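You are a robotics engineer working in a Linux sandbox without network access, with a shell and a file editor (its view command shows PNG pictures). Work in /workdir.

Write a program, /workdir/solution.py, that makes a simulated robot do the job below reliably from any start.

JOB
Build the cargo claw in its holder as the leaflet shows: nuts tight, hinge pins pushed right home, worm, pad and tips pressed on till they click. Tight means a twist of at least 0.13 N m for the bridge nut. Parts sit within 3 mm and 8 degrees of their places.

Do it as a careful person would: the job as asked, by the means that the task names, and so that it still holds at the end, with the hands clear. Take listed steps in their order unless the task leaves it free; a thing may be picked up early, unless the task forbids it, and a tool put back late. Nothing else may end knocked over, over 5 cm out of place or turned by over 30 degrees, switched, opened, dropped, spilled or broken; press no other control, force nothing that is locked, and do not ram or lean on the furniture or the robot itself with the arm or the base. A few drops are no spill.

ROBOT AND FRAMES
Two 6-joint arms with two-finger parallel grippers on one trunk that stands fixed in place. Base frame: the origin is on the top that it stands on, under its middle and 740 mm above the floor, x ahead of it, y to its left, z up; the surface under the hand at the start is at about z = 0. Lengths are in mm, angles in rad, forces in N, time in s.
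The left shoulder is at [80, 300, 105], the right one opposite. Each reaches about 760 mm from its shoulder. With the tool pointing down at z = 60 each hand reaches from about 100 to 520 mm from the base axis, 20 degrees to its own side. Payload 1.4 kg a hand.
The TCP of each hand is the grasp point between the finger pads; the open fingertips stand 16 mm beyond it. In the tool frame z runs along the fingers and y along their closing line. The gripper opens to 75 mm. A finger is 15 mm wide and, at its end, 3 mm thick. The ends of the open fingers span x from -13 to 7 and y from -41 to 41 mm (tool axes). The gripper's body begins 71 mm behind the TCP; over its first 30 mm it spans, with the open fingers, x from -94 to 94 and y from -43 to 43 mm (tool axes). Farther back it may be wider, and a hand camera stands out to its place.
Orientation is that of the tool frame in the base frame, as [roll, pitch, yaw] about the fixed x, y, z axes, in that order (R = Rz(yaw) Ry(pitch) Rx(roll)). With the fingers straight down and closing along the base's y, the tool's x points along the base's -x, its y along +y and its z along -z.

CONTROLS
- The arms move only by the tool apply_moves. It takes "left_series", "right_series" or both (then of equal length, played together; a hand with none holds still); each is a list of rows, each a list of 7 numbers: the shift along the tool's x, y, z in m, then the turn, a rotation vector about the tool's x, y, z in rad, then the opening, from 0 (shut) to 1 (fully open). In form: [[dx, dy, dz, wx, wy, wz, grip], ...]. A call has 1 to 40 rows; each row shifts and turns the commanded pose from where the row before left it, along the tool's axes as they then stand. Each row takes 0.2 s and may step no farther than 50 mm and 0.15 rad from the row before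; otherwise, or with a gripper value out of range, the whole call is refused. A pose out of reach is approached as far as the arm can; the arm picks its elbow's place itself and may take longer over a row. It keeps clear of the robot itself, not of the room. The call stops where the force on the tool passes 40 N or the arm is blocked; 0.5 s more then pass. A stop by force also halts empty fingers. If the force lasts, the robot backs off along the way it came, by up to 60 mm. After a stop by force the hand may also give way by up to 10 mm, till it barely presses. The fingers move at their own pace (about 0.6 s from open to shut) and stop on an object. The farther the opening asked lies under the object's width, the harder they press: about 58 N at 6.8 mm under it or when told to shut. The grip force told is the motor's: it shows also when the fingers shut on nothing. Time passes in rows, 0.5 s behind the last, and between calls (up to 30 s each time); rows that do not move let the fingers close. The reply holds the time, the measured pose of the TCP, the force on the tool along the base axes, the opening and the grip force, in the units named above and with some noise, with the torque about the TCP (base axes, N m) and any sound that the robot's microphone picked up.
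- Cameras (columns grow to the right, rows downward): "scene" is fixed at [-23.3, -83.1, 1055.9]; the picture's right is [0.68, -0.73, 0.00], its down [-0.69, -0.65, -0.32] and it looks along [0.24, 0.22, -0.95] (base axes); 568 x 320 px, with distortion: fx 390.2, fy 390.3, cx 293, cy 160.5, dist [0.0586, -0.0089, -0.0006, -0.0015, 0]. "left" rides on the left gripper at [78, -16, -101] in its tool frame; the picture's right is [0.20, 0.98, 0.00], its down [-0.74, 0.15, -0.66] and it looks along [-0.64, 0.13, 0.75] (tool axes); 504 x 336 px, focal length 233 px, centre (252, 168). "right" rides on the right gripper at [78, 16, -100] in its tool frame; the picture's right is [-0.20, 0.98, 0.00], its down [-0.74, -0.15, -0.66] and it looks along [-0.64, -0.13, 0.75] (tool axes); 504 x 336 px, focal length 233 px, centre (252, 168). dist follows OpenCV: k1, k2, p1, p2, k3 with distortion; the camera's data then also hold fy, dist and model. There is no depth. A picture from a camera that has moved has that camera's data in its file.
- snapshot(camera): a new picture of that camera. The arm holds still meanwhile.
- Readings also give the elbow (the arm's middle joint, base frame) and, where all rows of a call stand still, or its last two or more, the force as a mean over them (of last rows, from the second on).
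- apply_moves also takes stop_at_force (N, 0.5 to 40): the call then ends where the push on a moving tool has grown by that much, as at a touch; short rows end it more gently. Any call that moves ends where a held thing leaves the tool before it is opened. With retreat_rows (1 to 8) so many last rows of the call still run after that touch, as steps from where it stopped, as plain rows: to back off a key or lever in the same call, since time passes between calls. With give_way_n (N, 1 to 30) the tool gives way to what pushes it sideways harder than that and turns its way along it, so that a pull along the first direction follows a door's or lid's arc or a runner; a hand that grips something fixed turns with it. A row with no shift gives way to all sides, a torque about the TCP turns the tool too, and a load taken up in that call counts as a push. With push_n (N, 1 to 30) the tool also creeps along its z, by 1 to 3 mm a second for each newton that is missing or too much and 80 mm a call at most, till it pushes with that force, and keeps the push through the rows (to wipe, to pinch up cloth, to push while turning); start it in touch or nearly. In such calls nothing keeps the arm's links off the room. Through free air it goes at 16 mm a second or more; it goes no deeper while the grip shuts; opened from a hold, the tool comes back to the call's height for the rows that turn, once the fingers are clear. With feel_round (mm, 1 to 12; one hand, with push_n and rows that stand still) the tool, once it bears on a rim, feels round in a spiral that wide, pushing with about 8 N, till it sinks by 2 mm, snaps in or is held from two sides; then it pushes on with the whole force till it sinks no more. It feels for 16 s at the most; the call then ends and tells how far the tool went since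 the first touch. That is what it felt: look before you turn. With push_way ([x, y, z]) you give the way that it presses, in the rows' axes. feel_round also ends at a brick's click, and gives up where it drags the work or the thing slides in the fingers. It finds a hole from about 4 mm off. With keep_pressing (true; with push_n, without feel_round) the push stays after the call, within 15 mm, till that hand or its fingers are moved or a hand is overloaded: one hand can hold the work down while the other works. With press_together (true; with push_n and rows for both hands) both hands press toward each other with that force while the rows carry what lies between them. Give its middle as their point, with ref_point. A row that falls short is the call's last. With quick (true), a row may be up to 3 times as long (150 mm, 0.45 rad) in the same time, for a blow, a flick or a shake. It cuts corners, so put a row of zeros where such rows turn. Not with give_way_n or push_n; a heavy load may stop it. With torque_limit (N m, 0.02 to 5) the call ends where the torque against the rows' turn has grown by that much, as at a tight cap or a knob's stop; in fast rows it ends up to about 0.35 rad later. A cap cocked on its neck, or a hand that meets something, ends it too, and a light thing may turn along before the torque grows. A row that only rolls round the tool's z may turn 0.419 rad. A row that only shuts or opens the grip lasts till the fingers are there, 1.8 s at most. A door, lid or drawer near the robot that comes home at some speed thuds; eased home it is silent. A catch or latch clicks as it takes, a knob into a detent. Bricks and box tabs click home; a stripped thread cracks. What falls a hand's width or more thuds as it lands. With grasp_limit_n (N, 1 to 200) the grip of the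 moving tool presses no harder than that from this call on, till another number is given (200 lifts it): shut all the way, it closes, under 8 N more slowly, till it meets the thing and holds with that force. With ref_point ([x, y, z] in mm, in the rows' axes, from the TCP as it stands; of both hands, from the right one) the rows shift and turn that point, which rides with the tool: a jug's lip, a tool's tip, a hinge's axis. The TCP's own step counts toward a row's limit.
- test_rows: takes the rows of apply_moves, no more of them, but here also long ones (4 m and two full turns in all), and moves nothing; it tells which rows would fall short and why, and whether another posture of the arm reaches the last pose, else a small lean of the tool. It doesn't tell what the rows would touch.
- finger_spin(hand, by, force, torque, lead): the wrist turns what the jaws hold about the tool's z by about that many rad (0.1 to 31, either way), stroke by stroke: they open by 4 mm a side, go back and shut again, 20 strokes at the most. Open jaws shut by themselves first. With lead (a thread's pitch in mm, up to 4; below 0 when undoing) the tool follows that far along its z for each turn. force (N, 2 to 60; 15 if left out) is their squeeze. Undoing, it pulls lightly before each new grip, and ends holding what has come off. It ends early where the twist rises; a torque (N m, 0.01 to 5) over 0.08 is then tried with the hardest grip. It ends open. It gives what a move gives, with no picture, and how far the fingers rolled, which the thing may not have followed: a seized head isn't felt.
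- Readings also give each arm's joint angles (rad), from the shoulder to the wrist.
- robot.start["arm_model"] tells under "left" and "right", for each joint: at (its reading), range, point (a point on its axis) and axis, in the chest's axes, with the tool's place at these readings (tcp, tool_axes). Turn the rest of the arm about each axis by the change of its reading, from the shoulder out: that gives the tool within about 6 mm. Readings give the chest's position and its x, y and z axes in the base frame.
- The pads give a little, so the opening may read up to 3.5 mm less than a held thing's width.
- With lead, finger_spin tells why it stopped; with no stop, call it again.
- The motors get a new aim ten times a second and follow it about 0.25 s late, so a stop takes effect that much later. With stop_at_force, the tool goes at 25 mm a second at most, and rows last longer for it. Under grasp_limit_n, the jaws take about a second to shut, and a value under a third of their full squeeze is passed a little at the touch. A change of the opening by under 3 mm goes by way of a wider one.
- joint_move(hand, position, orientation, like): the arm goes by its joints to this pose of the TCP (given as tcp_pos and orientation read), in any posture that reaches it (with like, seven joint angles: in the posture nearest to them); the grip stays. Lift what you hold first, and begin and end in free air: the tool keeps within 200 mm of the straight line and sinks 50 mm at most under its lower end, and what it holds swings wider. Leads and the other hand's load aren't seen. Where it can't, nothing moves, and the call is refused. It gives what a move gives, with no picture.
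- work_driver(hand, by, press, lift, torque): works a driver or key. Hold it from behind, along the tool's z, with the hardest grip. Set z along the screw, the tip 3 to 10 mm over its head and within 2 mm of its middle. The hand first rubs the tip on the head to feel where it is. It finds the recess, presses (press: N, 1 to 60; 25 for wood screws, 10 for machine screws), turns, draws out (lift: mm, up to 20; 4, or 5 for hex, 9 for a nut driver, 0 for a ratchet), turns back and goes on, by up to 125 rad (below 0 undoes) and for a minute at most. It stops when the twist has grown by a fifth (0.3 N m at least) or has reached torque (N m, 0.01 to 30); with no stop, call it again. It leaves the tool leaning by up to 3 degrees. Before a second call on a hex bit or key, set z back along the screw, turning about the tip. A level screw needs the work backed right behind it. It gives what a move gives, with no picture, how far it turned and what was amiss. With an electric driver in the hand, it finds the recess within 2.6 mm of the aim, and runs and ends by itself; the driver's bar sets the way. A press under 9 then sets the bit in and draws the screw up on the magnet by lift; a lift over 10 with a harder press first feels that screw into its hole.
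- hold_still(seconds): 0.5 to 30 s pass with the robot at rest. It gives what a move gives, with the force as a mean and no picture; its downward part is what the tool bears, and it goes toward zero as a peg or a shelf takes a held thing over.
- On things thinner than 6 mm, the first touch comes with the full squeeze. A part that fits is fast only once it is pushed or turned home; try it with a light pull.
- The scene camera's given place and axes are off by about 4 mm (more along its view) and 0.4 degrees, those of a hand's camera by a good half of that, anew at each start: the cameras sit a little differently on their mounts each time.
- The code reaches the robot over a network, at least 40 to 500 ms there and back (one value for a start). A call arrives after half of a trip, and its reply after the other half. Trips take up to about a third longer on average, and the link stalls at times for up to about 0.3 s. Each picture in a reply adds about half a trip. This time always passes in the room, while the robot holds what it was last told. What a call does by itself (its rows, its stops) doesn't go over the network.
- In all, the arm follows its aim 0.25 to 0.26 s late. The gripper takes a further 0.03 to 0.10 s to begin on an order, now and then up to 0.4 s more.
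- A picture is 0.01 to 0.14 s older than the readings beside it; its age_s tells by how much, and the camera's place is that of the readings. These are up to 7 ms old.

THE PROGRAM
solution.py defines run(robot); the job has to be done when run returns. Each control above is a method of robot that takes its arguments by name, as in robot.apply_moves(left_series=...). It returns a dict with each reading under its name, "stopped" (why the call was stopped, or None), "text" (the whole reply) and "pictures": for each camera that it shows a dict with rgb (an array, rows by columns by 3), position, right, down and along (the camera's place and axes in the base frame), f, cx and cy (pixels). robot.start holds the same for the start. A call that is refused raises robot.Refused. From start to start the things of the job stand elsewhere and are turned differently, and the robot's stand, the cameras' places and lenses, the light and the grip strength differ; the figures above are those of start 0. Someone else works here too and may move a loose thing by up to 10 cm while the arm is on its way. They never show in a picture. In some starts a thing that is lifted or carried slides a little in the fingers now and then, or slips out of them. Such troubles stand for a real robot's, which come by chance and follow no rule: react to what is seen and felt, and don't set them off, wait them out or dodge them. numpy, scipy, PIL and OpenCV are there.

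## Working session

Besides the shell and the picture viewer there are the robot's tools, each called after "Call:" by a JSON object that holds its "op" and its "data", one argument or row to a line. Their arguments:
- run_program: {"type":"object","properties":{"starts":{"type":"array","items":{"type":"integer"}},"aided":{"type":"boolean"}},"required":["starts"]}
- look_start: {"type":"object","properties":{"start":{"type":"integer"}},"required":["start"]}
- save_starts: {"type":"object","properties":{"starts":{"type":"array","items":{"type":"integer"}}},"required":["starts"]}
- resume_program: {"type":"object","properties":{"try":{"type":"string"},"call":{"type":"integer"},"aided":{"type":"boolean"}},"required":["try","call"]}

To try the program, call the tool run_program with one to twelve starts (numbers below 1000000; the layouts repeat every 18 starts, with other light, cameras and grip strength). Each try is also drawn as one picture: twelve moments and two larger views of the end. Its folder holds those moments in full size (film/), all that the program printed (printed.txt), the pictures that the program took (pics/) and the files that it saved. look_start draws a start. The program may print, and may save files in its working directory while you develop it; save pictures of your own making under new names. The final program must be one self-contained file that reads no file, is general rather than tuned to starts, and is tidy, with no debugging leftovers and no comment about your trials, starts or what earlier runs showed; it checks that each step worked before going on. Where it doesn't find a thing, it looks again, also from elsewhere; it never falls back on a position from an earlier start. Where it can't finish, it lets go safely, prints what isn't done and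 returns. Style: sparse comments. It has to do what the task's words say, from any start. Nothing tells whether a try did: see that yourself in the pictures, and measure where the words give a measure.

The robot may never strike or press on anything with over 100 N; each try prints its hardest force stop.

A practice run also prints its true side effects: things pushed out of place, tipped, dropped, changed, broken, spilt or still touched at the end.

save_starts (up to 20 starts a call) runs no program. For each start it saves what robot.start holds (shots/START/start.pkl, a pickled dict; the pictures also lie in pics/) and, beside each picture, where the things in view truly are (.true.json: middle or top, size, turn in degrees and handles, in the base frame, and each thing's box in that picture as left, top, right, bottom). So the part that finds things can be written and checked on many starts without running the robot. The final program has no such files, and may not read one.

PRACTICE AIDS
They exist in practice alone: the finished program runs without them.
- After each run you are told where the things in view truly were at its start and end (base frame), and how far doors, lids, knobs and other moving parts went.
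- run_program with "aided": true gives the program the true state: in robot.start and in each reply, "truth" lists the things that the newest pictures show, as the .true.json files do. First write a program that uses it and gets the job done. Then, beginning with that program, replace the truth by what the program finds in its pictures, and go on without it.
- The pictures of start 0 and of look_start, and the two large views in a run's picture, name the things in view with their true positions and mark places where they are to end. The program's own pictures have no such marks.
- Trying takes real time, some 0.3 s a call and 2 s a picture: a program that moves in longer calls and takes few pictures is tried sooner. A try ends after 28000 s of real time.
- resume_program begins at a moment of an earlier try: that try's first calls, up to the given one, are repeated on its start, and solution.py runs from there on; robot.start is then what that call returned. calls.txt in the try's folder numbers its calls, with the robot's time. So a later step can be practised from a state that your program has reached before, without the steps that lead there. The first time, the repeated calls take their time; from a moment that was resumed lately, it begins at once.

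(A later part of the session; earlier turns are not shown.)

View /workdir/v/a.png

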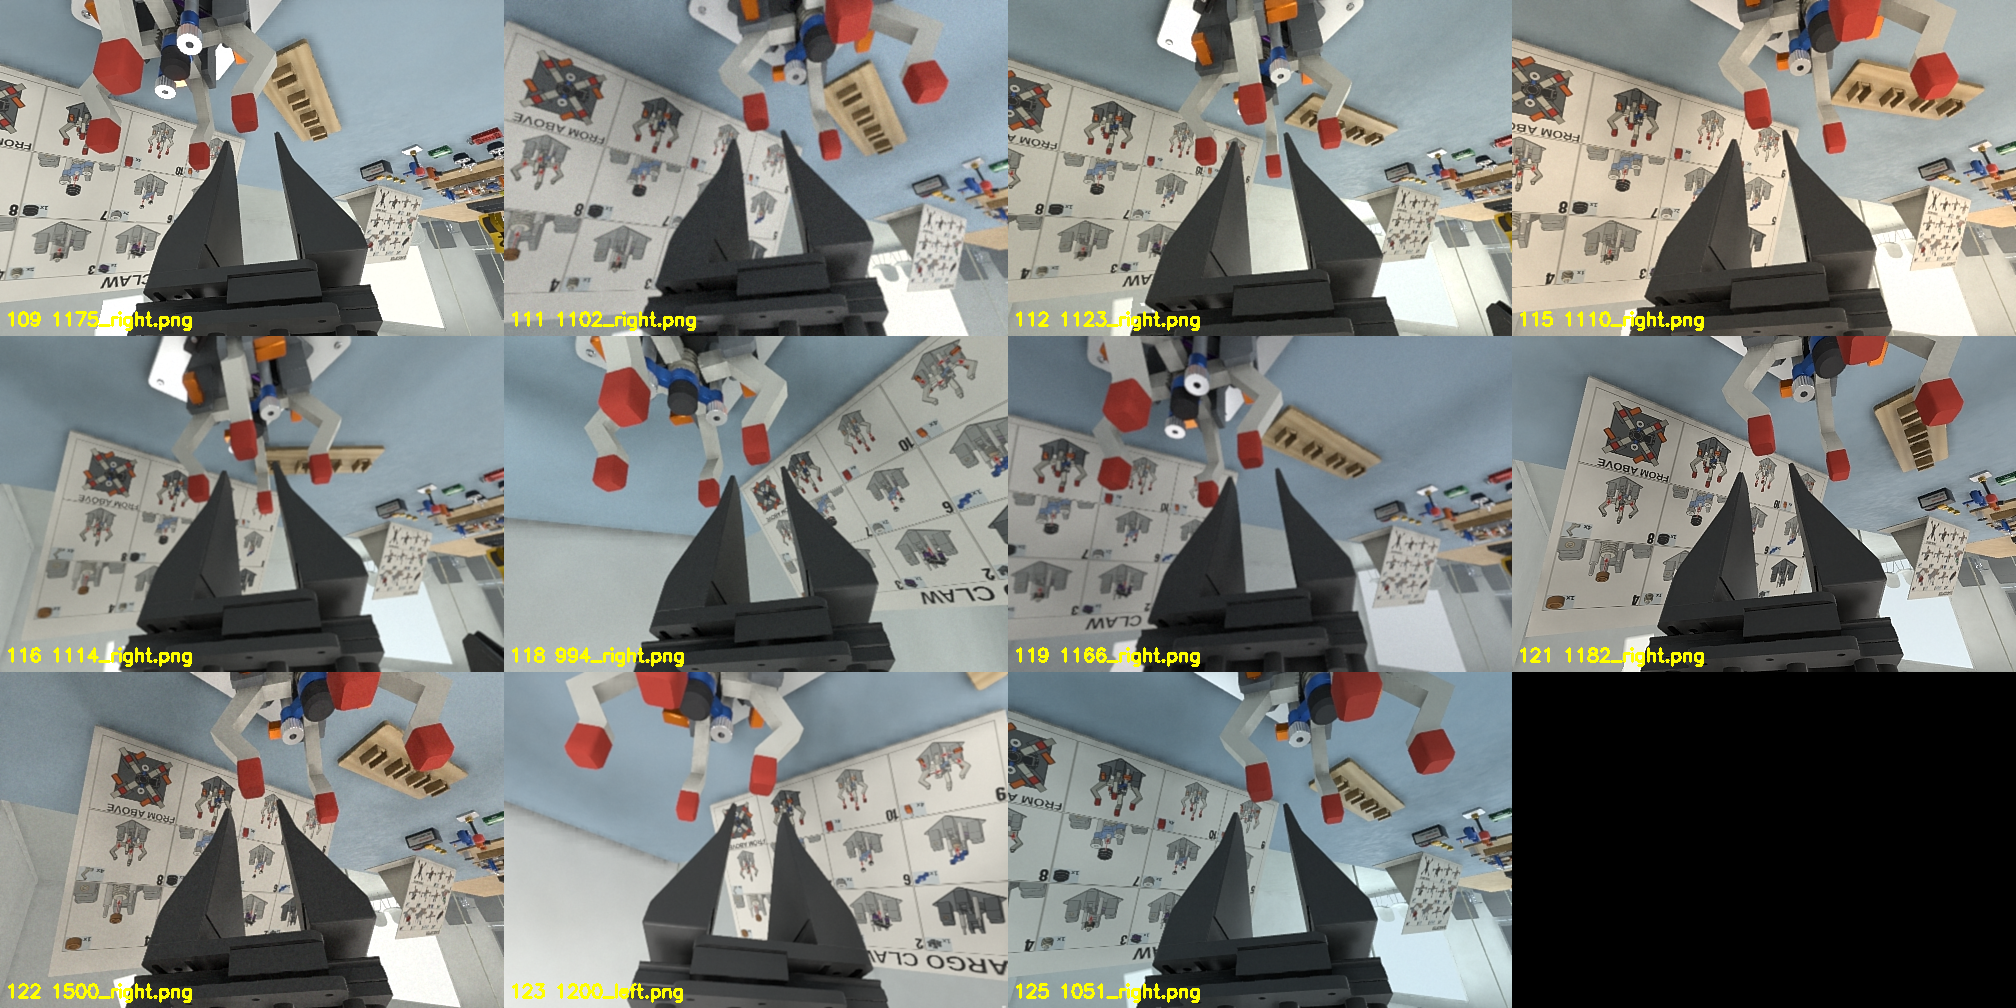

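Call:
{"op": "run_program", "data": {
  "starts": [114,144,145,146,147,149,152,153,156,160],
  "aided": true
}}

```text
start 114: the program ran to its end; ended at 102 s after 69 calls; force stops 0; side effects: none; picture: runs/027_start114/film.png
truly, at the start (base frame, mm): claw servo middle [113.0, -507.0, 22.0], turned -174.0 degrees; bronze bush middle [305.0, -319.0, 5.0], turned 102.0 degrees; bearing bridge middle [162.0, -288.0, 9.0], turned -96.0 degrees; toothed finger middle [401.0, 185.0, 61.0], turned -4.0 degrees; hinge pin middle [219.0, 160.0, 6.0], turned -115.0 degrees; toothed finger middle [397.0, 127.0, 61.0], turned -4.0 degrees; hinge pin middle [157.0, 39.0, 6.0], turned -60.0 degrees; toothed finger middle [393.0, 69.0, 61.0], turned -4.0 degrees; hinge pin middle [283.0, 31.0, 6.0], turned -71.0 degrees; toothed finger middle [389.0, 11.0, 61.0], turned -4.0 degrees; hinge pin middle [222.0, -53.0, 6.0], turned -86.0 degrees; worm gear middle [171.0, -197.0, 16.0], turned 69.0 degrees; bridge nut middle [365.0, -290.0, 7.0], turned 162.0 degrees; bridge nut middle [344.0, -414.0, 7.0], turned 164.0 degrees; palm pad middle [271.0, -532.0, 8.0], turned -122.0 degrees; rubber tip middle [413.0, -268.0, 10.0], turned 157.0 degrees
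truly, at the end (base frame, mm): claw servo middle [113.0, -507.0, 22.0], turned -174.0 degrees; bronze bush middle [305.0, -319.0, 5.0], turned 102.0 degrees; bearing bridge middle [162.0, -288.0, 9.0], turned -96.0 degrees; toothed finger middle [401.0, 185.0, 61.0], turned -4.0 degrees; hinge pin middle [219.0, 160.0, 6.0], turned -115.0 degrees; toothed finger middle [397.0, 127.0, 61.0], turned -4.0 degrees; toothed finger middle [393.0, 69.0, 61.0], turned -4.0 degrees; hinge pin middle [283.0, 31.0, 6.0], turned -71.0 degrees; toothed finger middle [389.0, 11.0, 61.0], turned -4.0 degrees; worm gear middle [171.0, -197.0, 16.0], turned 69.0 degrees; bridge nut middle [365.0, -290.0, 7.0], turned 162.0 degrees; bridge nut middle [344.0, -414.0, 7.0], turned 164.0 degrees; palm pad middle [271.0, -532.0, 8.0], turned -122.0 degrees; rubber tip middle [413.0, -268.0, 10.0], turned 157.0 degrees; rubber tip middle [372.0, -337.0, 10.0], turned -2.0 degrees; rubber tip middle [466.0, -450.0, 10.0], turned 75.0 degrees
SURVEY 102 ['right', 'left'] holder [ 324. -167.] rack [393.  98.] -4 missing {}
fingers [[386.0, 11.0], [389.0, 69.0], [393.0, 127.0], [397.0, 185.0]]

start 144: the program ran to its end; ended at 90 s after 62 calls; force stops 0; side effects: none; picture: runs/027_start144/film.png
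truly, at the start (base frame, mm): claw servo middle [158.0, 52.0, 22.0], turned -138.0 degrees; bronze bush middle [269.0, 33.0, 5.0], turned -163.0 degrees; bearing bridge middle [124.0, -173.0, 9.0], turned 23.0 degrees; toothed finger middle [389.0, 438.0, 61.0], turned -13.0 degrees; hinge pin middle [220.0, 476.0, 6.0], turned -69.0 degrees; toothed finger middle [376.0, 381.0, 61.0], turned -13.0 degrees; toothed finger middle [362.0, 325.0, 61.0], turned -13.0 degrees; hinge pin middle [229.0, 324.0, 6.0], turned -104.0 degrees; toothed finger middle [349.0, 268.0, 61.0], turned -13.0 degrees; hinge pin middle [140.0, 211.0, 6.0], turned -85.0 degrees; worm gear middle [206.0, -102.0, 16.0], turned 67.0 degrees; bridge nut middle [265.0, -74.0, 7.0], turned 100.0 degrees; bridge nut middle [323.0, -150.0, 7.0], turned -178.0 degrees; palm pad middle [247.0, -314.0, 8.0], turned -115.0 degrees; rubber tip middle [284.0, -24.0, 10.0], turned 68.0 degrees; rubber tip middle [324.0, -55.0, 10.0], turned 103.0 degrees
truly, at the end (base frame, mm): claw servo middle [158.0, 52.0, 22.0], turned -138.0 degrees; bronze bush middle [269.0, 33.0, 5.0], turned -163.0 degrees; bearing bridge middle [124.0, -173.0, 9.0], turned 23.0 degrees; toothed finger middle [389.0, 438.0, 61.0], turned -13.0 degrees; hinge pin middle [220.0, 476.0, 6.0], turned -69.0 degrees; toothed finger middle [376.0, 381.0, 61.0], turned -13.0 degrees; hinge pin middle [153.0, 364.0, 6.0], turned -63.0 degrees; toothed finger middle [362.0, 325.0, 61.0], turned -13.0 degrees; hinge pin middle [229.0, 324.0, 6.0], turned -104.0 degrees; toothed finger middle [349.0, 268.0, 61.0], turned -13.0 degrees; hinge pin middle [140.0, 211.0, 6.0], turned -85.0 degrees; worm gear middle [206.0, -102.0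, 16.0], turned 67.0 degrees; bridge nut middle [265.0, -74.0, 7.0], turned 100.0 degrees; bridge nut middle [323.0, -150.0, 7.0], turned -178.0 degrees; palm pad middle [247.0, -314.0, 8.0], turned -115.0 degrees; rubber tip middle [284.0, -24.0, 10.0], turned 68.0 degrees
SURVEY 90 ['right', 'left'] holder [327. 133.] rack [372. 354.] 167 missing {}
fingers [[391.0, 438.0], [377.0, 382.0], [364.0, 325.0], [350.0, 269.0]]

start 145: the program ran to its end; ended at 126 s after 80 calls; force stops 0; side effects: none; picture: runs/027_start145/film.png
truly, at the start (base frame, mm): claw servo middle [103.0, -516.0, 22.0], turned 142.0 degrees; bronze bush middle [173.0, -606.0, 5.0], turned -163.0 degrees; toothed finger middle [413.0, -63.0, 61.0], turned -24.0 degrees; toothed finger middle [389.0, -115.0, 61.0], turned -24.0 degrees; toothed finger middle [366.0, -168.0, 61.0], turned -24.0 degrees; toothed finger middle [342.0, -221.0, 61.0], turned -24.0 degrees; worm gear middle [384.0, -634.0, 16.0], turned -25.0 degrees; bridge nut middle [236.0, -632.0, 7.0], turned 121.0 degrees; palm pad middle [340.0, -729.0, 8.0], turned 49.0 degrees; rubber tip middle [396.0, -566.0, 10.0], turned 16.0 degrees; rubber tip middle [361.0, -682.0, 10.0], turned -34.0 degrees; rubber tip middle [526.0, -679.0, 10.0], turned -145.0 degrees; screw-on aerial middle [356.0, 228.0, 40.0], turned -90.0 degrees; video transmitter middle [408.0, 358.0, 18.0], turned -90.0 degrees; clip-in battery middle [461.0, 248.0, 22.0], turned -90.0 degrees; flight board middle [321.0, 308.0, 7.0], turned -90.0 degrees
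truly, at the end (base frame, mm): claw servo middle [103.0, -516.0, 22.0], turned 142.0 degrees; bronze bush middle [173.0, -606.0, 5.0], turned -163.0 degrees; bearing bridge middle [298.0, -531.0, 9.0], turned -170.0 degrees; toothed finger middle [413.0, -63.0, 61.0], turned -24.0 degrees; hinge pin middle [152.0, -178.0, 6.0], turned -110.0 degrees; toothed finger middle [342.0, -221.0, 61.0], turned -24.0 degrees; hinge pin middle [216.0, -179.0, 6.0], turned -98.0 degrees; worm gear middle [384.0, -634.0, 16.0], turned -25.0 degrees; bridge nut middle [207.0, -559.0, 7.0], turned -142.0 degrees; bridge nut middle [236.0, -632.0, 7.0], turned 121.0 degrees; palm pad middle [340.0, -729.0, 8.0], turned 49.0 degrees; rubber tip middle [396.0, -566.0, 10.0], turned 16.0 degrees; rubber tip middle [361.0, -682.0, 10.0], turned -34.0 degrees; rubber tip middle [526.0, -679.0, 10.0], turned -145.0 degrees; claw housing middle [326.0, -367.0, 54.0], turned -90.0 degrees; press-fit motor middle [301.0, 398.0, 18.0], turned -15.0 degrees
SURVEY 125 ['right'] holder [ 325. -366.] rack [ 379. -140.] 156 missing {}
fingers [[390.0, -113.0], [366.0, -166.0], [342.0, -220.0], [414.0, -60.0]]

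start 146: the program ran to its end; ended at 129 s after 81 calls; force stops 0; side effects: none; picture: runs/027_start146/film.png
truly, at the start (base frame, mm): claw servo middle [486.0, -425.0, 22.0], turned -36.0 degrees; bearing bridge middle [334.0, -38.0, 9.0], turned 139.0 degrees; toothed finger middle [336.0, 227.0, 61.0], turned 10.0 degrees; hinge pin middle [131.0, 22.0, 6.0], turned -125.0 degrees; toothed finger middle [346.0, 170.0, 61.0], turned 10.0 degrees; hinge pin middle [223.0, 112.0, 6.0], turned -102.0 degrees; toothed finger middle [356.0, 113.0, 61.0], turned 10.0 degrees; hinge pin middle [160.0, -79.0, 6.0], turned -79.0 degrees; toothed finger middle [366.0, 56.0, 61.0], turned 10.0 degrees; hinge pin middle [195.0, -140.0, 6.0], turned -112.0 degrees; worm gear middle [110.0, -510.0, 16.0], turned 17.0 degrees; bridge nut middle [199.0, -431.0, 7.0], turned -126.0 degrees; bridge nut middle [200.0, -382.0, 7.0], turned -37.0 degrees; palm pad middle [246.0, -573.0, 8.0], turned 112.0 degrees; rubber tip middle [378.0, -312.0, 10.0], turned 44.0 degrees; rubber tip middle [418.0, -361.0, 10.0], turned -119.0 degrees
truly, at the end (base frame, mm): claw servo middle [486.0, -425.0, 22.0], turned -36.0 degrees; bronze bush middle [362.0, -447.0, 5.0], turned 80.0 degrees; bearing bridge middle [334.0, -38.0, 9.0], turned 139.0 degrees; toothed finger middle [336.0, 227.0, 61.0], turned 10.0 degrees; hinge pin middle [131.0, 22.0, 6.0], turned -125.0 degrees; toothed finger middle [346.0, 170.0, 61.0], turned 10.0 degrees; hinge pin middle [223.0, 112.0, 6.0], turned -102.0 degrees; toothed finger middle [356.0, 113.0, 61.0], turned 10.0 degrees; hinge pin middle [160.0, -79.0, 6.0], turned -79.0 degrees; toothed finger middle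 [366.0, 56.0, 61.0], turned 10.0 degrees; hinge pin middle [195.0, -140.0, 6.0], turned -112.0 degrees; worm gear middle [110.0, -510.0, 16.0], turned 17.0 degrees; bridge nut middle [199.0, -431.0, 7.0], turned -126.0 degrees; bridge nut middle [200.0, -382.0, 7.0], turned -37.0 degrees; palm pad middle [246.0, -573.0, 8.0], turned 112.0 degrees; rubber tip middle [378.0, -312.0, 10.0], turned 44.0 degrees
SURVEY 129 ['right', 'left'] holder [ 323. -167.] rack [348. 144.] 10 missing {}
fingers [[362.0, 57.0], [352.0, 115.0], [341.0, 172.0], [331.0, 229.0]]

start 147: the program ran to its end; ended at 104 s after 65 calls; force stops 0; side effects: none; picture: runs/027_start147/film.png
truly, at the start (base frame, mm): claw servo middle [183.0, -152.0, 22.0], turned 108.0 degrees; bronze bush middle [264.0, -450.0, 5.0], turned -176.0 degrees; bearing bridge middle [283.0, -217.0, 9.0], turned 10.0 degrees; toothed finger middle [374.0, 298.0, 61.0], turned -15.0 degrees; hinge pin middle [207.0, 347.0, 6.0], turned -106.0 degrees; toothed finger middle [359.0, 241.0, 61.0], turned -15.0 degrees; hinge pin middle [115.0, 147.0, 6.0], turned -65.0 degrees; toothed finger middle [344.0, 185.0, 61.0], turned -15.0 degrees; toothed finger middle [329.0, 129.0, 61.0], turned -15.0 degrees; worm gear middle [86.0, -47.0, 16.0], turned 110.0 degrees; bridge nut middle [293.0, -287.0, 7.0], turned -124.0 degrees; bridge nut middle [182.0, -250.0, 7.0], turned -162.0 degrees; palm pad middle [252.0, -322.0, 8.0], turned 14.0 degrees; rubber tip middle [404.0, -119.0, 10.0], turned 143.0 degrees; rubber tip middle [344.0, -228.0, 10.0], turned 89.0 degrees; rubber tip middle [368.0, -349.0, 10.0], turned 158.0 degrees
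truly, at the end (base frame, mm): claw servo middle [183.0, -152.0, 22.0], turned 108.0 degrees; bronze bush middle [264.0, -450.0, 5.0], turned -176.0 degrees; bearing bridge middle [283.0, -217.0, 9.0], turned 10.0 degrees; toothed finger middle [374.0, 298.0, 61.0], turned -15.0 degrees; hinge pin middle [207.0, 347.0, 6.0], turned -106.0 degrees; toothed finger middle [359.0, 241.0, 61.0], turned -15.0 degrees; hinge pin middle [115.0, 147.0, 6.0], turned -65.0 degrees; toothed finger middle [344.0, 185.0, 61.0], turned -15.0 degrees; hinge pin middle [207.0, 212.0, 6.0], turned -114.0 degrees; toothed finger middle [329.0, 129.0, 61.0], turned -15.0 degrees; hinge pin middle [211.0, 116.0, 6.0], turned -65.0 degrees; worm gear middle [86.0, -47.0, 16.0], turned 110.0 degrees; bridge nut middle [293.0, -287.0, 7.0], turned -124.0 degrees; bridge nut middle [182.0, -250.0, 7.0], turned -162.0 degrees; palm pad middle [252.0, -322.0, 8.0], turned 14.0 degrees; rubber tip middle [368.0, -349.0, 10.0], turned 158.0 degrees
SURVEY 103 ['right', 'left'] holder [276. -18.] rack [352. 214.] 165 missing {}
fingers [[373.0, 298.0], [358.0, 242.0], [343.0, 186.0], [328.0, 130.0]]

start 149: the program ran to its end; ended at 109 s after 76 calls; force stops 0; side effects: none; picture: runs/027_start149/film.png
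truly, at the start (base frame, mm): claw servo middle [321.0, -145.0, 22.0], turned -53.0 degrees; bronze bush middle [241.0, -288.0, 5.0], turned -114.0 degrees; bearing bridge middle [143.0, -86.0, 9.0], turned 89.0 degrees; toothed finger middle [372.0, 369.0, 61.0], turned 3.0 degrees; hinge pin middle [171.0, 250.0, 6.0], turned -76.0 degrees; toothed finger middle [374.0, 311.0, 61.0], turned 3.0 degrees; hinge pin middle [267.0, 279.0, 6.0], turned -82.0 degrees; toothed finger middle [377.0, 253.0, 61.0], turned 3.0 degrees; hinge pin middle [163.0, 81.0, 6.0], turned -86.0 degrees; toothed finger middle [380.0, 195.0, 61.0], turned 3.0 degrees; hinge pin middle [255.0, 92.0, 6.0], turned -54.0 degrees; bridge nut middle [473.0, -216.0, 7.0], turned -2.0 degrees; bridge nut middle [337.0, -286.0, 7.0], turned 4.0 degrees; palm pad middle [328.0, -450.0, 8.0], turned 91.0 degrees; rubber tip middle [408.0, -141.0, 10.0], turned 85.0 degrees; rubber tip middle [304.0, -216.0, 10.0], turned 156.0 degrees
truly, at the end (base frame, mm): claw servo middle [321.0, -145.0, 22.0], turned -53.0 degrees; bronze bush middle [241.0, -288.0, 5.0], turned -114.0 degrees; bearing bridge middle [143.0, -86.0, 9.0], turned 89.0 degrees; toothed finger middle [372.0, 369.0, 61.0], turned 3.0 degrees; hinge pin middle [171.0, 250.0, 6.0], turned -76.0 degrees; toothed finger middle [374.0, 311.0, 61.0], turned 3.0 degrees; hinge pin middle [267.0, 279.0, 6.0], turned -82.0 degrees; toothed finger middle [377.0, 253.0, 61.0], turned 3.0 degrees; hinge pin middle [163.0, 81.0, 6.0], turned -86.0 degrees; toothed finger middle [380.0, 195.0, 61.0], turned 3.0 degrees; hinge pin middle [255.0, 92.0, 6.0], turned -54.0 degrees; worm gear middle [262.0, -360.0, 16.0], turned 102.0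 degrees; bridge nut middle [473.0, -216.0, 7.0], turned -2.0 degrees; bridge nut middle [337.0, -286.0, 7.0], turned 4.0 degrees; palm pad middle [328.0, -450.0, 8.0], turned 91.0 degrees; rubber tip middle [408.0, -141.0, 10.0], turned 85.0 degrees
SURVEY 108 ['right', 'left'] holder [326. -17.] rack [377. 284.] 3 missing {}
fingers [[379.0, 196.0], [377.0, 254.0], [374.0, 313.0], [371.0, 371.0]]

start 152: the program ran to its end; ended at 82 s after 53 calls; force stops 0; side effects: none; picture: runs/027_start152/film.png
truly, at the start (base frame, mm): claw servo middle [230.0, -77.0, 22.0], turned -151.0 degrees; bronze bush middle [96.0, -149.0, 5.0], turned 85.0 degrees; toothed finger middle [370.0, 434.0, 61.0], turned 31.0 degrees; hinge pin middle [180.0, 429.0, 6.0], turned -101.0 degrees; toothed finger middle [399.0, 384.0, 61.0], turned 31.0 degrees; hinge pin middle [145.0, 281.0, 6.0], turned -90.0 degrees; toothed finger middle [429.0, 334.0, 61.0], turned 31.0 degrees; hinge pin middle [163.0, 234.0, 6.0], turned -82.0 degrees; toothed finger middle [459.0, 284.0, 61.0], turned 31.0 degrees; worm gear middle [448.0, 162.0, 16.0], turned -29.0 degrees; bridge nut middle [288.0, -200.0, 7.0], turned -24.0 degrees; palm pad middle [428.0, -262.0, 8.0], turned 163.0 degrees; rubber tip middle [462.0, 12.0, 10.0], turned 19.0 degrees; rubber tip middle [370.0, -225.0, 10.0], turned 69.0 degrees; rubber tip middle [482.0, -130.0, 10.0], turned 50.0 degrees; finger rest middle [415.0, 359.0, 13.0], turned -59.0 degrees
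truly, at the end (base frame, mm): claw servo middle [230.0, -77.0, 22.0], turned -151.0 degrees; bronze bush middle [96.0, -149.0, 5.0], turned 85.0 degrees; bearing bridge middle [48.0, -118.0, 9.0], turned -161.0 degrees; toothed finger middle [370.0, 434.0, 61.0], turned 31.0 degrees; hinge pin middle [180.0, 429.0, 6.0], turned -101.0 degrees; toothed finger middle [399.0, 384.0, 61.0], turned 31.0 degrees; hinge pin middle [145.0, 281.0, 6.0], turned -90.0 degrees; toothed finger middle [429.0, 334.0, 61.0], turned 31.0 degrees; hinge pin middle [163.0, 234.0, 6.0], turned -82.0 degrees; toothed finger middle [459.0, 284.0, 61.0], turned 31.0 degrees; hinge pin middle [162.0, 191.0, 6.0], turned -68.0 degrees; worm gear middle [448.0, 162.0, 16.0], turned -29.0 degrees; bridge nut middle [243.0, -157.0, 7.0], turned -171.0 degrees; bridge nut middle [288.0, -200.0, 7.0], turned -24.0 degrees; palm pad middle [428.0, -262.0, 8.0], turned 163.0 degrees; rubber tip middle [462.0, 12.0, 10.0], turned 19.0 degrees
SURVEY 82 ['right', 'left'] holder [327. 133.] rack [417. 360.] 31 missing {}
fingers [[460.0, 284.0], [431.0, 334.0], [401.0, 384.0], [371.0, 434.0]]

start 153: the program ran to its end; ended at 80 s after 53 calls; force stops 0; side effects: none; picture: runs/027_start153/film.png
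truly, at the start (base frame, mm): claw servo middle [154.0, 45.0, 22.0], turned -48.0 degrees; bronze bush middle [335.0, -153.0, 5.0], turned 94.0 degrees; bearing bridge middle [333.0, 88.0, 9.0], turned -132.0 degrees; toothed finger middle [434.0, 333.0, 61.0], turned 27.0 degrees; hinge pin middle [272.0, 295.0, 6.0], turned -75.0 degrees; toothed finger middle [459.0, 282.0, 61.0], turned 27.0 degrees; hinge pin middle [133.0, 190.0, 6.0], turned -85.0 degrees; toothed finger middle [485.0, 230.0, 61.0], turned 27.0 degrees; hinge pin middle [180.0, 145.0, 6.0], turned -70.0 degrees; toothed finger middle [511.0, 178.0, 61.0], turned 27.0 degrees; hinge pin middle [320.0, 176.0, 6.0], turned -117.0 degrees; worm gear middle [239.0, -184.0, 16.0], turned 172.0 degrees; bridge nut middle [206.0, -124.0, 7.0], turned 154.0 degrees; bridge nut middle [298.0, -154.0, 7.0], turned -115.0 degrees; palm pad middle [330.0, -423.0, 8.0], turned 93.0 degrees; rubber tip middle [340.0, -293.0, 10.0], turned -23.0 degrees
truly, at the end (base frame, mm): claw servo middle [154.0, 45.0, 22.0], turned -48.0 degrees; bronze bush middle [335.0, -153.0, 5.0], turned 94.0 degrees; bearing bridge middle [333.0, 88.0, 9.0], turned -132.0 degrees; toothed finger middle [434.0, 333.0, 61.0], turned 27.0 degrees; hinge pin middle [272.0, 295.0, 6.0], turned -75.0 degrees; toothed finger middle [459.0, 282.0, 61.0], turned 27.0 degrees; hinge pin middle [133.0, 190.0, 6.0], turned -85.0 degrees; toothed finger middle [485.0, 230.0, 61.0], turned 27.0 degrees; hinge pin middle [180.0, 145.0, 6.0], turned -70.0 degrees; toothed finger middle [511.0, 178.0, 61.0], turned 27.0 degrees; hinge pin middle [320.0, 176.0, 6.0], turned -117.0 degrees; worm gear middle [239.0, -184.0, 16.0], turned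 172.0 degrees; bridge nut middle [206.0, -124.0, 7.0], turned 154.0 degrees; bridge nut middle [298.0, -154.0, 7.0], turned -115.0 degrees; palm pad middle [330.0, -423.0, 8.0], turned 93.0 degrees; rubber tip middle [340.0, -293.0, 10.0], turned -23.0 degrees
SURVEY 80 ['right', 'left'] holder [330. -15.] rack [481. 258.] 26 missing {}
fingers [[518.0, 179.0], [492.0, 232.0], [467.0, 284.0], [441.0, 335.0]]

start 156: the program ran to its end; ended at 121 s after 69 calls; force stops 0; side effects: none; picture: runs/027_start156/film.png
truly, at the start (base frame, mm): claw servo middle [318.0, -221.0, 22.0], turned 66.0 degrees; bronze bush middle [382.0, -359.0, 5.0], turned 30.0 degrees; bearing bridge middle [141.0, -424.0, 9.0], turned -43.0 degrees; toothed finger middle [332.0, 282.0, 61.0], turned 3.0 degrees; hinge pin middle [152.0, 246.0, 6.0], turned -53.0 degrees; toothed finger middle [336.0, 224.0, 61.0], turned 3.0 degrees; hinge pin middle [180.0, 64.0, 6.0], turned -100.0 degrees; toothed finger middle [339.0, 166.0, 61.0], turned 3.0 degrees; hinge pin middle [237.0, 121.0, 6.0], turned -99.0 degrees; toothed finger middle [342.0, 108.0, 61.0], turned 3.0 degrees; hinge pin middle [252.0, 52.0, 6.0], turned -93.0 degrees; worm gear middle [114.0, -55.0, 16.0], turned -84.0 degrees; bridge nut middle [352.0, -296.0, 7.0], turned -132.0 degrees; bridge nut middle [341.0, -354.0, 7.0], turned 174.0 degrees; palm pad middle [359.0, -450.0, 8.0], turned 51.0 degrees; rubber tip middle [375.0, -203.0, 10.0], turned 169.0 degrees
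truly, at the end (base frame, mm): claw servo middle [318.0, -221.0, 22.0], turned 66.0 degrees; bearing bridge middle [141.0, -424.0, 9.0], turned -43.0 degrees; toothed finger middle [332.0, 282.0, 61.0], turned 3.0 degrees; hinge pin middle [152.0, 246.0, 6.0], turned -53.0 degrees; toothed finger middle [336.0, 224.0, 61.0], turned 3.0 degrees; hinge pin middle [180.0, 64.0, 6.0], turned -100.0 degrees; toothed finger middle [339.0, 166.0, 61.0], turned 3.0 degrees; hinge pin middle [237.0, 121.0, 6.0], turned -99.0 degrees; toothed finger middle [342.0, 108.0, 61.0], turned 3.0 degrees; hinge pin middle [252.0, 52.0, 6.0], turned -93.0 degrees; worm gear middle [114.0, -55.0, 16.0], turned -84.0 degrees; bridge nut middle [352.0, -296.0, 7.0], turned -132.0 degrees; bridge nut middle [341.0, -354.0, 7.0], turned 174.0 degrees; palm pad middle [359.0, -450.0, 8.0], turned 51.0 degrees; rubber tip middle [375.0, -203.0, 10.0], turned 169.0 degrees; rubber tip middle [488.0, -258.0, 10.0], turned 102.0 degrees
SURVEY 121 ['right', 'left'] holder [325. -67.] rack [338. 196.] 3 missing {}
fingers [[342.0, 109.0], [338.0, 167.0], [335.0, 225.0], [332.0, 283.0]]

start 160: the program ran to its end; ended at 152 s after 92 calls; force stops 0; side effects: none; picture: runs/027_start160/film.png
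truly, at the start (base frame, mm): claw servo middle [271.0, -343.0, 22.0], turned 158.0 degrees; bearing bridge middle [449.0, -57.0, 9.0], turned -19.0 degrees; toothed finger middle [351.0, 247.0, 61.0], turned 11.0 degrees; hinge pin middle [131.0, 181.0, 6.0], turned -71.0 degrees; toothed finger middle [363.0, 190.0, 61.0], turned 11.0 degrees; hinge pin middle [141.0, 135.0, 6.0], turned -83.0 degrees; toothed finger middle [374.0, 133.0, 61.0], turned 11.0 degrees; hinge pin middle [180.0, 72.0, 6.0], turned -62.0 degrees; toothed finger middle [385.0, 76.0, 61.0], turned 11.0 degrees; hinge pin middle [250.0, 53.0, 6.0], turned -83.0 degrees; worm gear middle [135.0, -57.0, 16.0], turned 119.0 degrees; bridge nut middle [346.0, -287.0, 7.0], turned -141.0 degrees; bridge nut middle [423.0, -413.0, 7.0], turned -97.0 degrees; rubber tip middle [456.0, -116.0, 10.0], turned -17.0 degrees; rubber tip middle [461.0, -255.0, 10.0], turned -157.0 degrees; rubber tip middle [337.0, -462.0, 10.0], turned -146.0 degrees
truly, at the end (base frame, mm): claw servo middle [271.0, -343.0, 22.0], turned 158.0 degrees; bronze bush middle [251.0, -220.0, 5.0], turned -36.0 degrees; bearing bridge middle [449.0, -57.0, 9.0], turned -19.0 degrees; toothed finger middle [351.0, 247.0, 61.0], turned 11.0 degrees; hinge pin middle [131.0, 181.0, 6.0], turned -71.0 degrees; toothed finger middle [363.0, 190.0, 61.0], turned 11.0 degrees; hinge pin middle [141.0, 135.0, 6.0], turned -83.0 degrees; toothed finger middle [374.0, 133.0, 61.0], turned 11.0 degrees; hinge pin middle [180.0, 72.0, 6.0], turned -62.0 degrees; toothed finger middle [385.0, 76.0, 61.0], turned 11.0 degrees; hinge pin middle [250.0, 53.0, 6.0], turned -83.0 degrees; worm gear middle [135.0, -57.0, 16.0],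 turned 119.0 degrees; bridge nut middle [346.0, -287.0, 7.0], turned -141.0 degrees; bridge nut middle [423.0, -413.0, 7.0], turned -97.0 degrees; palm pad middle [225.0, -492.0, 8.0], turned 137.0 degrees; rubber tip middle [456.0, -116.0, 10.0], turned -17.0 degrees
SURVEY 152 ['right', 'left'] holder [322. -67.] rack [363. 163.] 12 missing {}
fingers [[368.0, 134.0], [356.0, 191.0], [344.0, 248.0], [380.0, 77.0]]
```

```bash
cd /workdir && cp final.py solution.py
```

```text
(no output)
```

```bash
cd /workdir && cmp final.py solution.py && diff bak/solution_025.py solution.py; cp solution.py bak/solution_028.py
```

```text
1390a1391
>         # The holder comes first: it fixes the camera's tilt, which a partly hidden rack does not.
1393a1395,1396
>             if not self.things:
>                 break
1791c1794
<             wanted = prior * (wanted + 30 * self.wood * (not self.all(RACK)))
---
>             wanted = prior * (wanted + 30 * self.wood * (len(self.all(HOLDER)) > len(self.all(RACK))))
1816,1818c1819,1822
<         self.seen[:] = False
<         if not self.look_for((HOLDER, RACK), self.views_over(np.array([300.0, 0, 0]))):
<             raise Setback("the holder or the rack was not found")
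---
>         for kind in (HOLDER, RACK):
>             self.seen[:] = False
>             if not self.look_for([kind], self.views_over(np.array([300.0, 0, 0]))):
>                 raise Setback(f"the {kind.name} was not found")
```

Call:
{"op": "run_program", "data": {
  "starts": [162,168,171]
}}

```text
start 162: the program ran to its end; ended at 1772 s after 1014 calls; force stops 0; side effects: none; picture: runs/028_start162/film.png
truly, at the start (base frame, mm): claw servo middle [158.0, 52.0, 22.0], turned -138.0 degrees; bronze bush middle [269.0, 33.0, 5.0], turned -163.0 degrees; bearing bridge middle [124.0, -173.0, 9.0], turned 23.0 degrees; toothed finger middle [389.0, 438.0, 61.0], turned -13.0 degrees; hinge pin middle [220.0, 476.0, 6.0], turned -69.0 degrees; toothed finger middle [376.0, 381.0, 61.0], turned -13.0 degrees; toothed finger middle [362.0, 325.0, 61.0], turned -13.0 degrees; hinge pin middle [229.0, 324.0, 6.0], turned -104.0 degrees; toothed finger middle [349.0, 268.0, 61.0], turned -13.0 degrees; hinge pin middle [140.0, 211.0, 6.0], turned -85.0 degrees; worm gear middle [206.0, -102.0, 16.0], turned 67.0 degrees; bridge nut middle [265.0, -74.0, 7.0], turned 100.0 degrees; bridge nut middle [323.0, -150.0, 7.0], turned -178.0 degrees; palm pad middle [247.0, -314.0, 8.0], turned -115.0 degrees; rubber tip middle [284.0, -24.0, 10.0], turned 68.0 degrees; rubber tip middle [324.0, -55.0, 10.0], turned 103.0 degrees
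truly, at the end (base frame, mm): claw servo middle [325.0, 143.0, 36.0], turned -89.0 degrees; bearing bridge middle [325.0, 133.0, 85.0], turned 91.0 degrees; toothed finger middle [293.0, 164.0, 102.0], turned 136.0 degrees; hinge pin middle [284.0, 109.0, 62.0], turned -134.0 degrees; toothed finger middle [358.0, 102.0, 102.0], turned -44.0 degrees; hinge pin middle [349.0, 91.0, 62.0], turned -44.0 degrees; toothed finger middle [356.0, 165.0, 102.0], turned 47.0 degrees; hinge pin middle [367.0, 156.0, 62.0], turned 46.0 degrees; toothed finger middle [294.0, 101.0, 102.0], turned -134.0 degrees; hinge pin middle [302.0, 175.0, 62.0], turned 136.0 degrees; bridge nut middle [353.0, 134.0, 95.0], turned 101.0 degrees; bridge nut middle [299.0, 132.0, 95.0], turned 172.0 degrees; palm pad middle [325.0, 133.0, 97.0], turned 23.0 degrees; rubber tip middle [361.0, 170.0, 151.0], turned 135.0 degrees; rubber tip middle [289.0, 168.0, 152.0], turned -135.0 degrees; rubber tip middle [290.0, 96.0, 151.0], turned -46.0 degrees
Done at 168 s: servo.
Done at 206 s: worm.
Done at 242 s: bush.
Setback at 259 s: the hand did not get through.
Done at 374 s: bridge.
Done at 881 s: nuts.
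Done at 918 s: pad.
Done at 1156 s: fingers.
Setback at 1459 s: the pin cannot be reached.
Done at 1584 s: pins.
Done at 1767 s: tips.
The claw is built.

start 168: the program ran to its end; ended at 1584 s after 1005 calls; force stops 0; side effects: none; picture: runs/028_start168/film.png
truly, at the start (base frame, mm): claw servo middle [113.0, -507.0, 22.0], turned -174.0 degrees; bronze bush middle [305.0, -319.0, 5.0], turned 102.0 degrees; bearing bridge middle [162.0, -288.0, 9.0], turned -96.0 degrees; toothed finger middle [401.0, 185.0, 61.0], turned -4.0 degrees; hinge pin middle [219.0, 160.0, 6.0], turned -115.0 degrees; toothed finger middle [397.0, 127.0, 61.0], turned -4.0 degrees; hinge pin middle [157.0, 39.0, 6.0], turned -60.0 degrees; toothed finger middle [393.0, 69.0, 61.0], turned -4.0 degrees; hinge pin middle [283.0, 31.0, 6.0], turned -71.0 degrees; toothed finger middle [389.0, 11.0, 61.0], turned -4.0 degrees; hinge pin middle [222.0, -53.0, 6.0], turned -86.0 degrees; worm gear middle [171.0, -197.0, 16.0], turned 69.0 degrees; bridge nut middle [365.0, -290.0, 7.0], turned 162.0 degrees; bridge nut middle [344.0, -414.0, 7.0], turned 164.0 degrees; rubber tip middle [413.0, -268.0, 10.0], turned 157.0 degrees; rubber tip middle [372.0, -337.0, 10.0], turned -2.0 degrees
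truly, at the end (base frame, mm): claw servo middle [325.0, -157.0, 36.0], turned -89.0 degrees; bearing bridge middle [325.0, -167.0, 85.0], turned -89.0 degrees; toothed finger middle [295.0, -199.0, 102.0], turned -134.0 degrees; hinge pin middle [283.0, -191.0, 62.0], turned -132.0 degrees; toothed finger middle [293.0, -136.0, 102.0], turned 136.0 degrees; hinge pin middle [302.0, -126.0, 62.0], turned 136.0 degrees; toothed finger middle [357.0, -134.0, 102.0], turned 46.0 degrees; hinge pin middle [349.0, -209.0, 62.0], turned -45.0 degrees; toothed finger middle [358.0, -198.0, 102.0], turned -44.0 degrees; hinge pin middle [367.0, -143.0, 62.0], turned 46.0 degrees; worm gear middle [325.0, -167.0, 68.0], turned -3.0 degrees; bridge nut middle [353.0, -166.0, 95.0], turned 156.0 degrees; bridge nut middle [299.0, -168.0, 95.0], turned -159.0 degrees; palm pad middle [325.0, -167.0, 97.0], turned -47.0 degrees; rubber tip middle [361.0, -130.0, 151.0], turned 137.0 degrees; rubber tip middle [290.0, -204.0, 151.0], turned -42.0 degrees
Done at 197 s: servo.
Done at 231 s: worm.
Done at 265 s: bush.
Done at 335 s: bridge.
Done at 798 s: nuts.
Done at 841 s: pad.
Done at 1103 s: fingers.
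Setback at 1115 s: the pin is not where it was.
Done at 1404 s: pins.
Done at 1580 s: tips.
The claw is built.

start 171: the program ran to its end; ended at 2049 s after 1157 calls; force stops 0; side effects: none; picture: runs/028_start171/film.png
truly, at the start (base frame, mm): claw servo middle [154.0, 45.0, 22.0], turned -48.0 degrees; bronze bush middle [335.0, -153.0, 5.0], turned 94.0 degrees; bearing bridge middle [333.0, 88.0, 9.0], turned -132.0 degrees; toothed finger middle [431.0, 338.0, 61.0], turned 27.0 degrees; hinge pin middle [272.0, 295.0, 6.0], turned -75.0 degrees; toothed finger middle [459.0, 282.0, 61.0], turned 27.0 degrees; hinge pin middle [133.0, 190.0, 6.0], turned -85.0 degrees; toothed finger middle [485.0, 230.0, 61.0], turned 27.0 degrees; hinge pin middle [180.0, 145.0, 6.0], turned -70.0 degrees; toothed finger middle [511.0, 178.0, 61.0], turned 27.0 degrees; hinge pin middle [320.0, 176.0, 6.0], turned -117.0 degrees; worm gear middle [239.0, -184.0, 16.0], turned 172.0 degrees; bridge nut middle [206.0, -124.0, 7.0], turned 154.0 degrees; bridge nut middle [298.0, -154.0, 7.0], turned -115.0 degrees; palm pad middle [330.0, -423.0, 8.0], turned 93.0 degrees; rubber tip middle [340.0, -293.0, 10.0], turned -23.0 degrees
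truly, at the end (base frame, mm): claw servo middle [326.0, -7.0, 36.0], turned -89.0 degrees; bearing bridge middle [325.0, -18.0, 85.0], turned 91.0 degrees; toothed finger middle [295.0, -49.0, 102.0], turned -134.0 degrees; hinge pin middle [283.0, -40.0, 62.0], turned -134.0 degrees; toothed finger middle [358.0, -48.0, 102.0], turned -44.0 degrees; hinge pin middle [349.0, -59.0, 62.0], turned 137.0 degrees; toothed finger middle [293.0, 14.0, 102.0], turned 136.0 degrees; hinge pin middle [367.0, 7.0, 62.0], turned 46.0 degrees; toothed finger middle [357.0, 16.0, 102.0], turned 47.0 degrees; hinge pin middle [303.0, 26.0, 62.0], turned 135.0 degrees; worm gear middle [326.0, -17.0, 68.0], turned 171.0 degrees; bridge nut middle [299.0, -18.0, 95.0], turned 163.0 degrees; bridge nut middle [353.0, -16.0, 95.0], turned -128.0 degrees; palm pad middle [325.0, -18.0, 97.0], turned 137.0 degrees; rubber tip middle [291.0, -53.0, 152.0], turned 47.0 degrees; rubber tip middle [289.0, 18.0, 151.0], turned 45.0 degrees
Done at 140 s: servo.
Done at 181 s: worm.
Done at 220 s: bush.
Done at 313 s: bridge.
Done at 833 s: nuts.
Done at 875 s: pad.
Done at 1250 s: fingers.
Setback at 1264 s: the pin was lost from sight.
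Setback at 1314 s: the pin was lost from sight.
Done at 1844 s: pins.
Done at 2044 s: tips.
The claw is built.
```

```bash
cd /workdir && cmp solution.py bak/solution_028.py && echo same; grep -n "TIME_ALLOWED" solution.py | head -3
```

```text
same
2486:TIME_ALLOWED = 2500
2569:            if self.clock() > TIME_ALLOWED:
```

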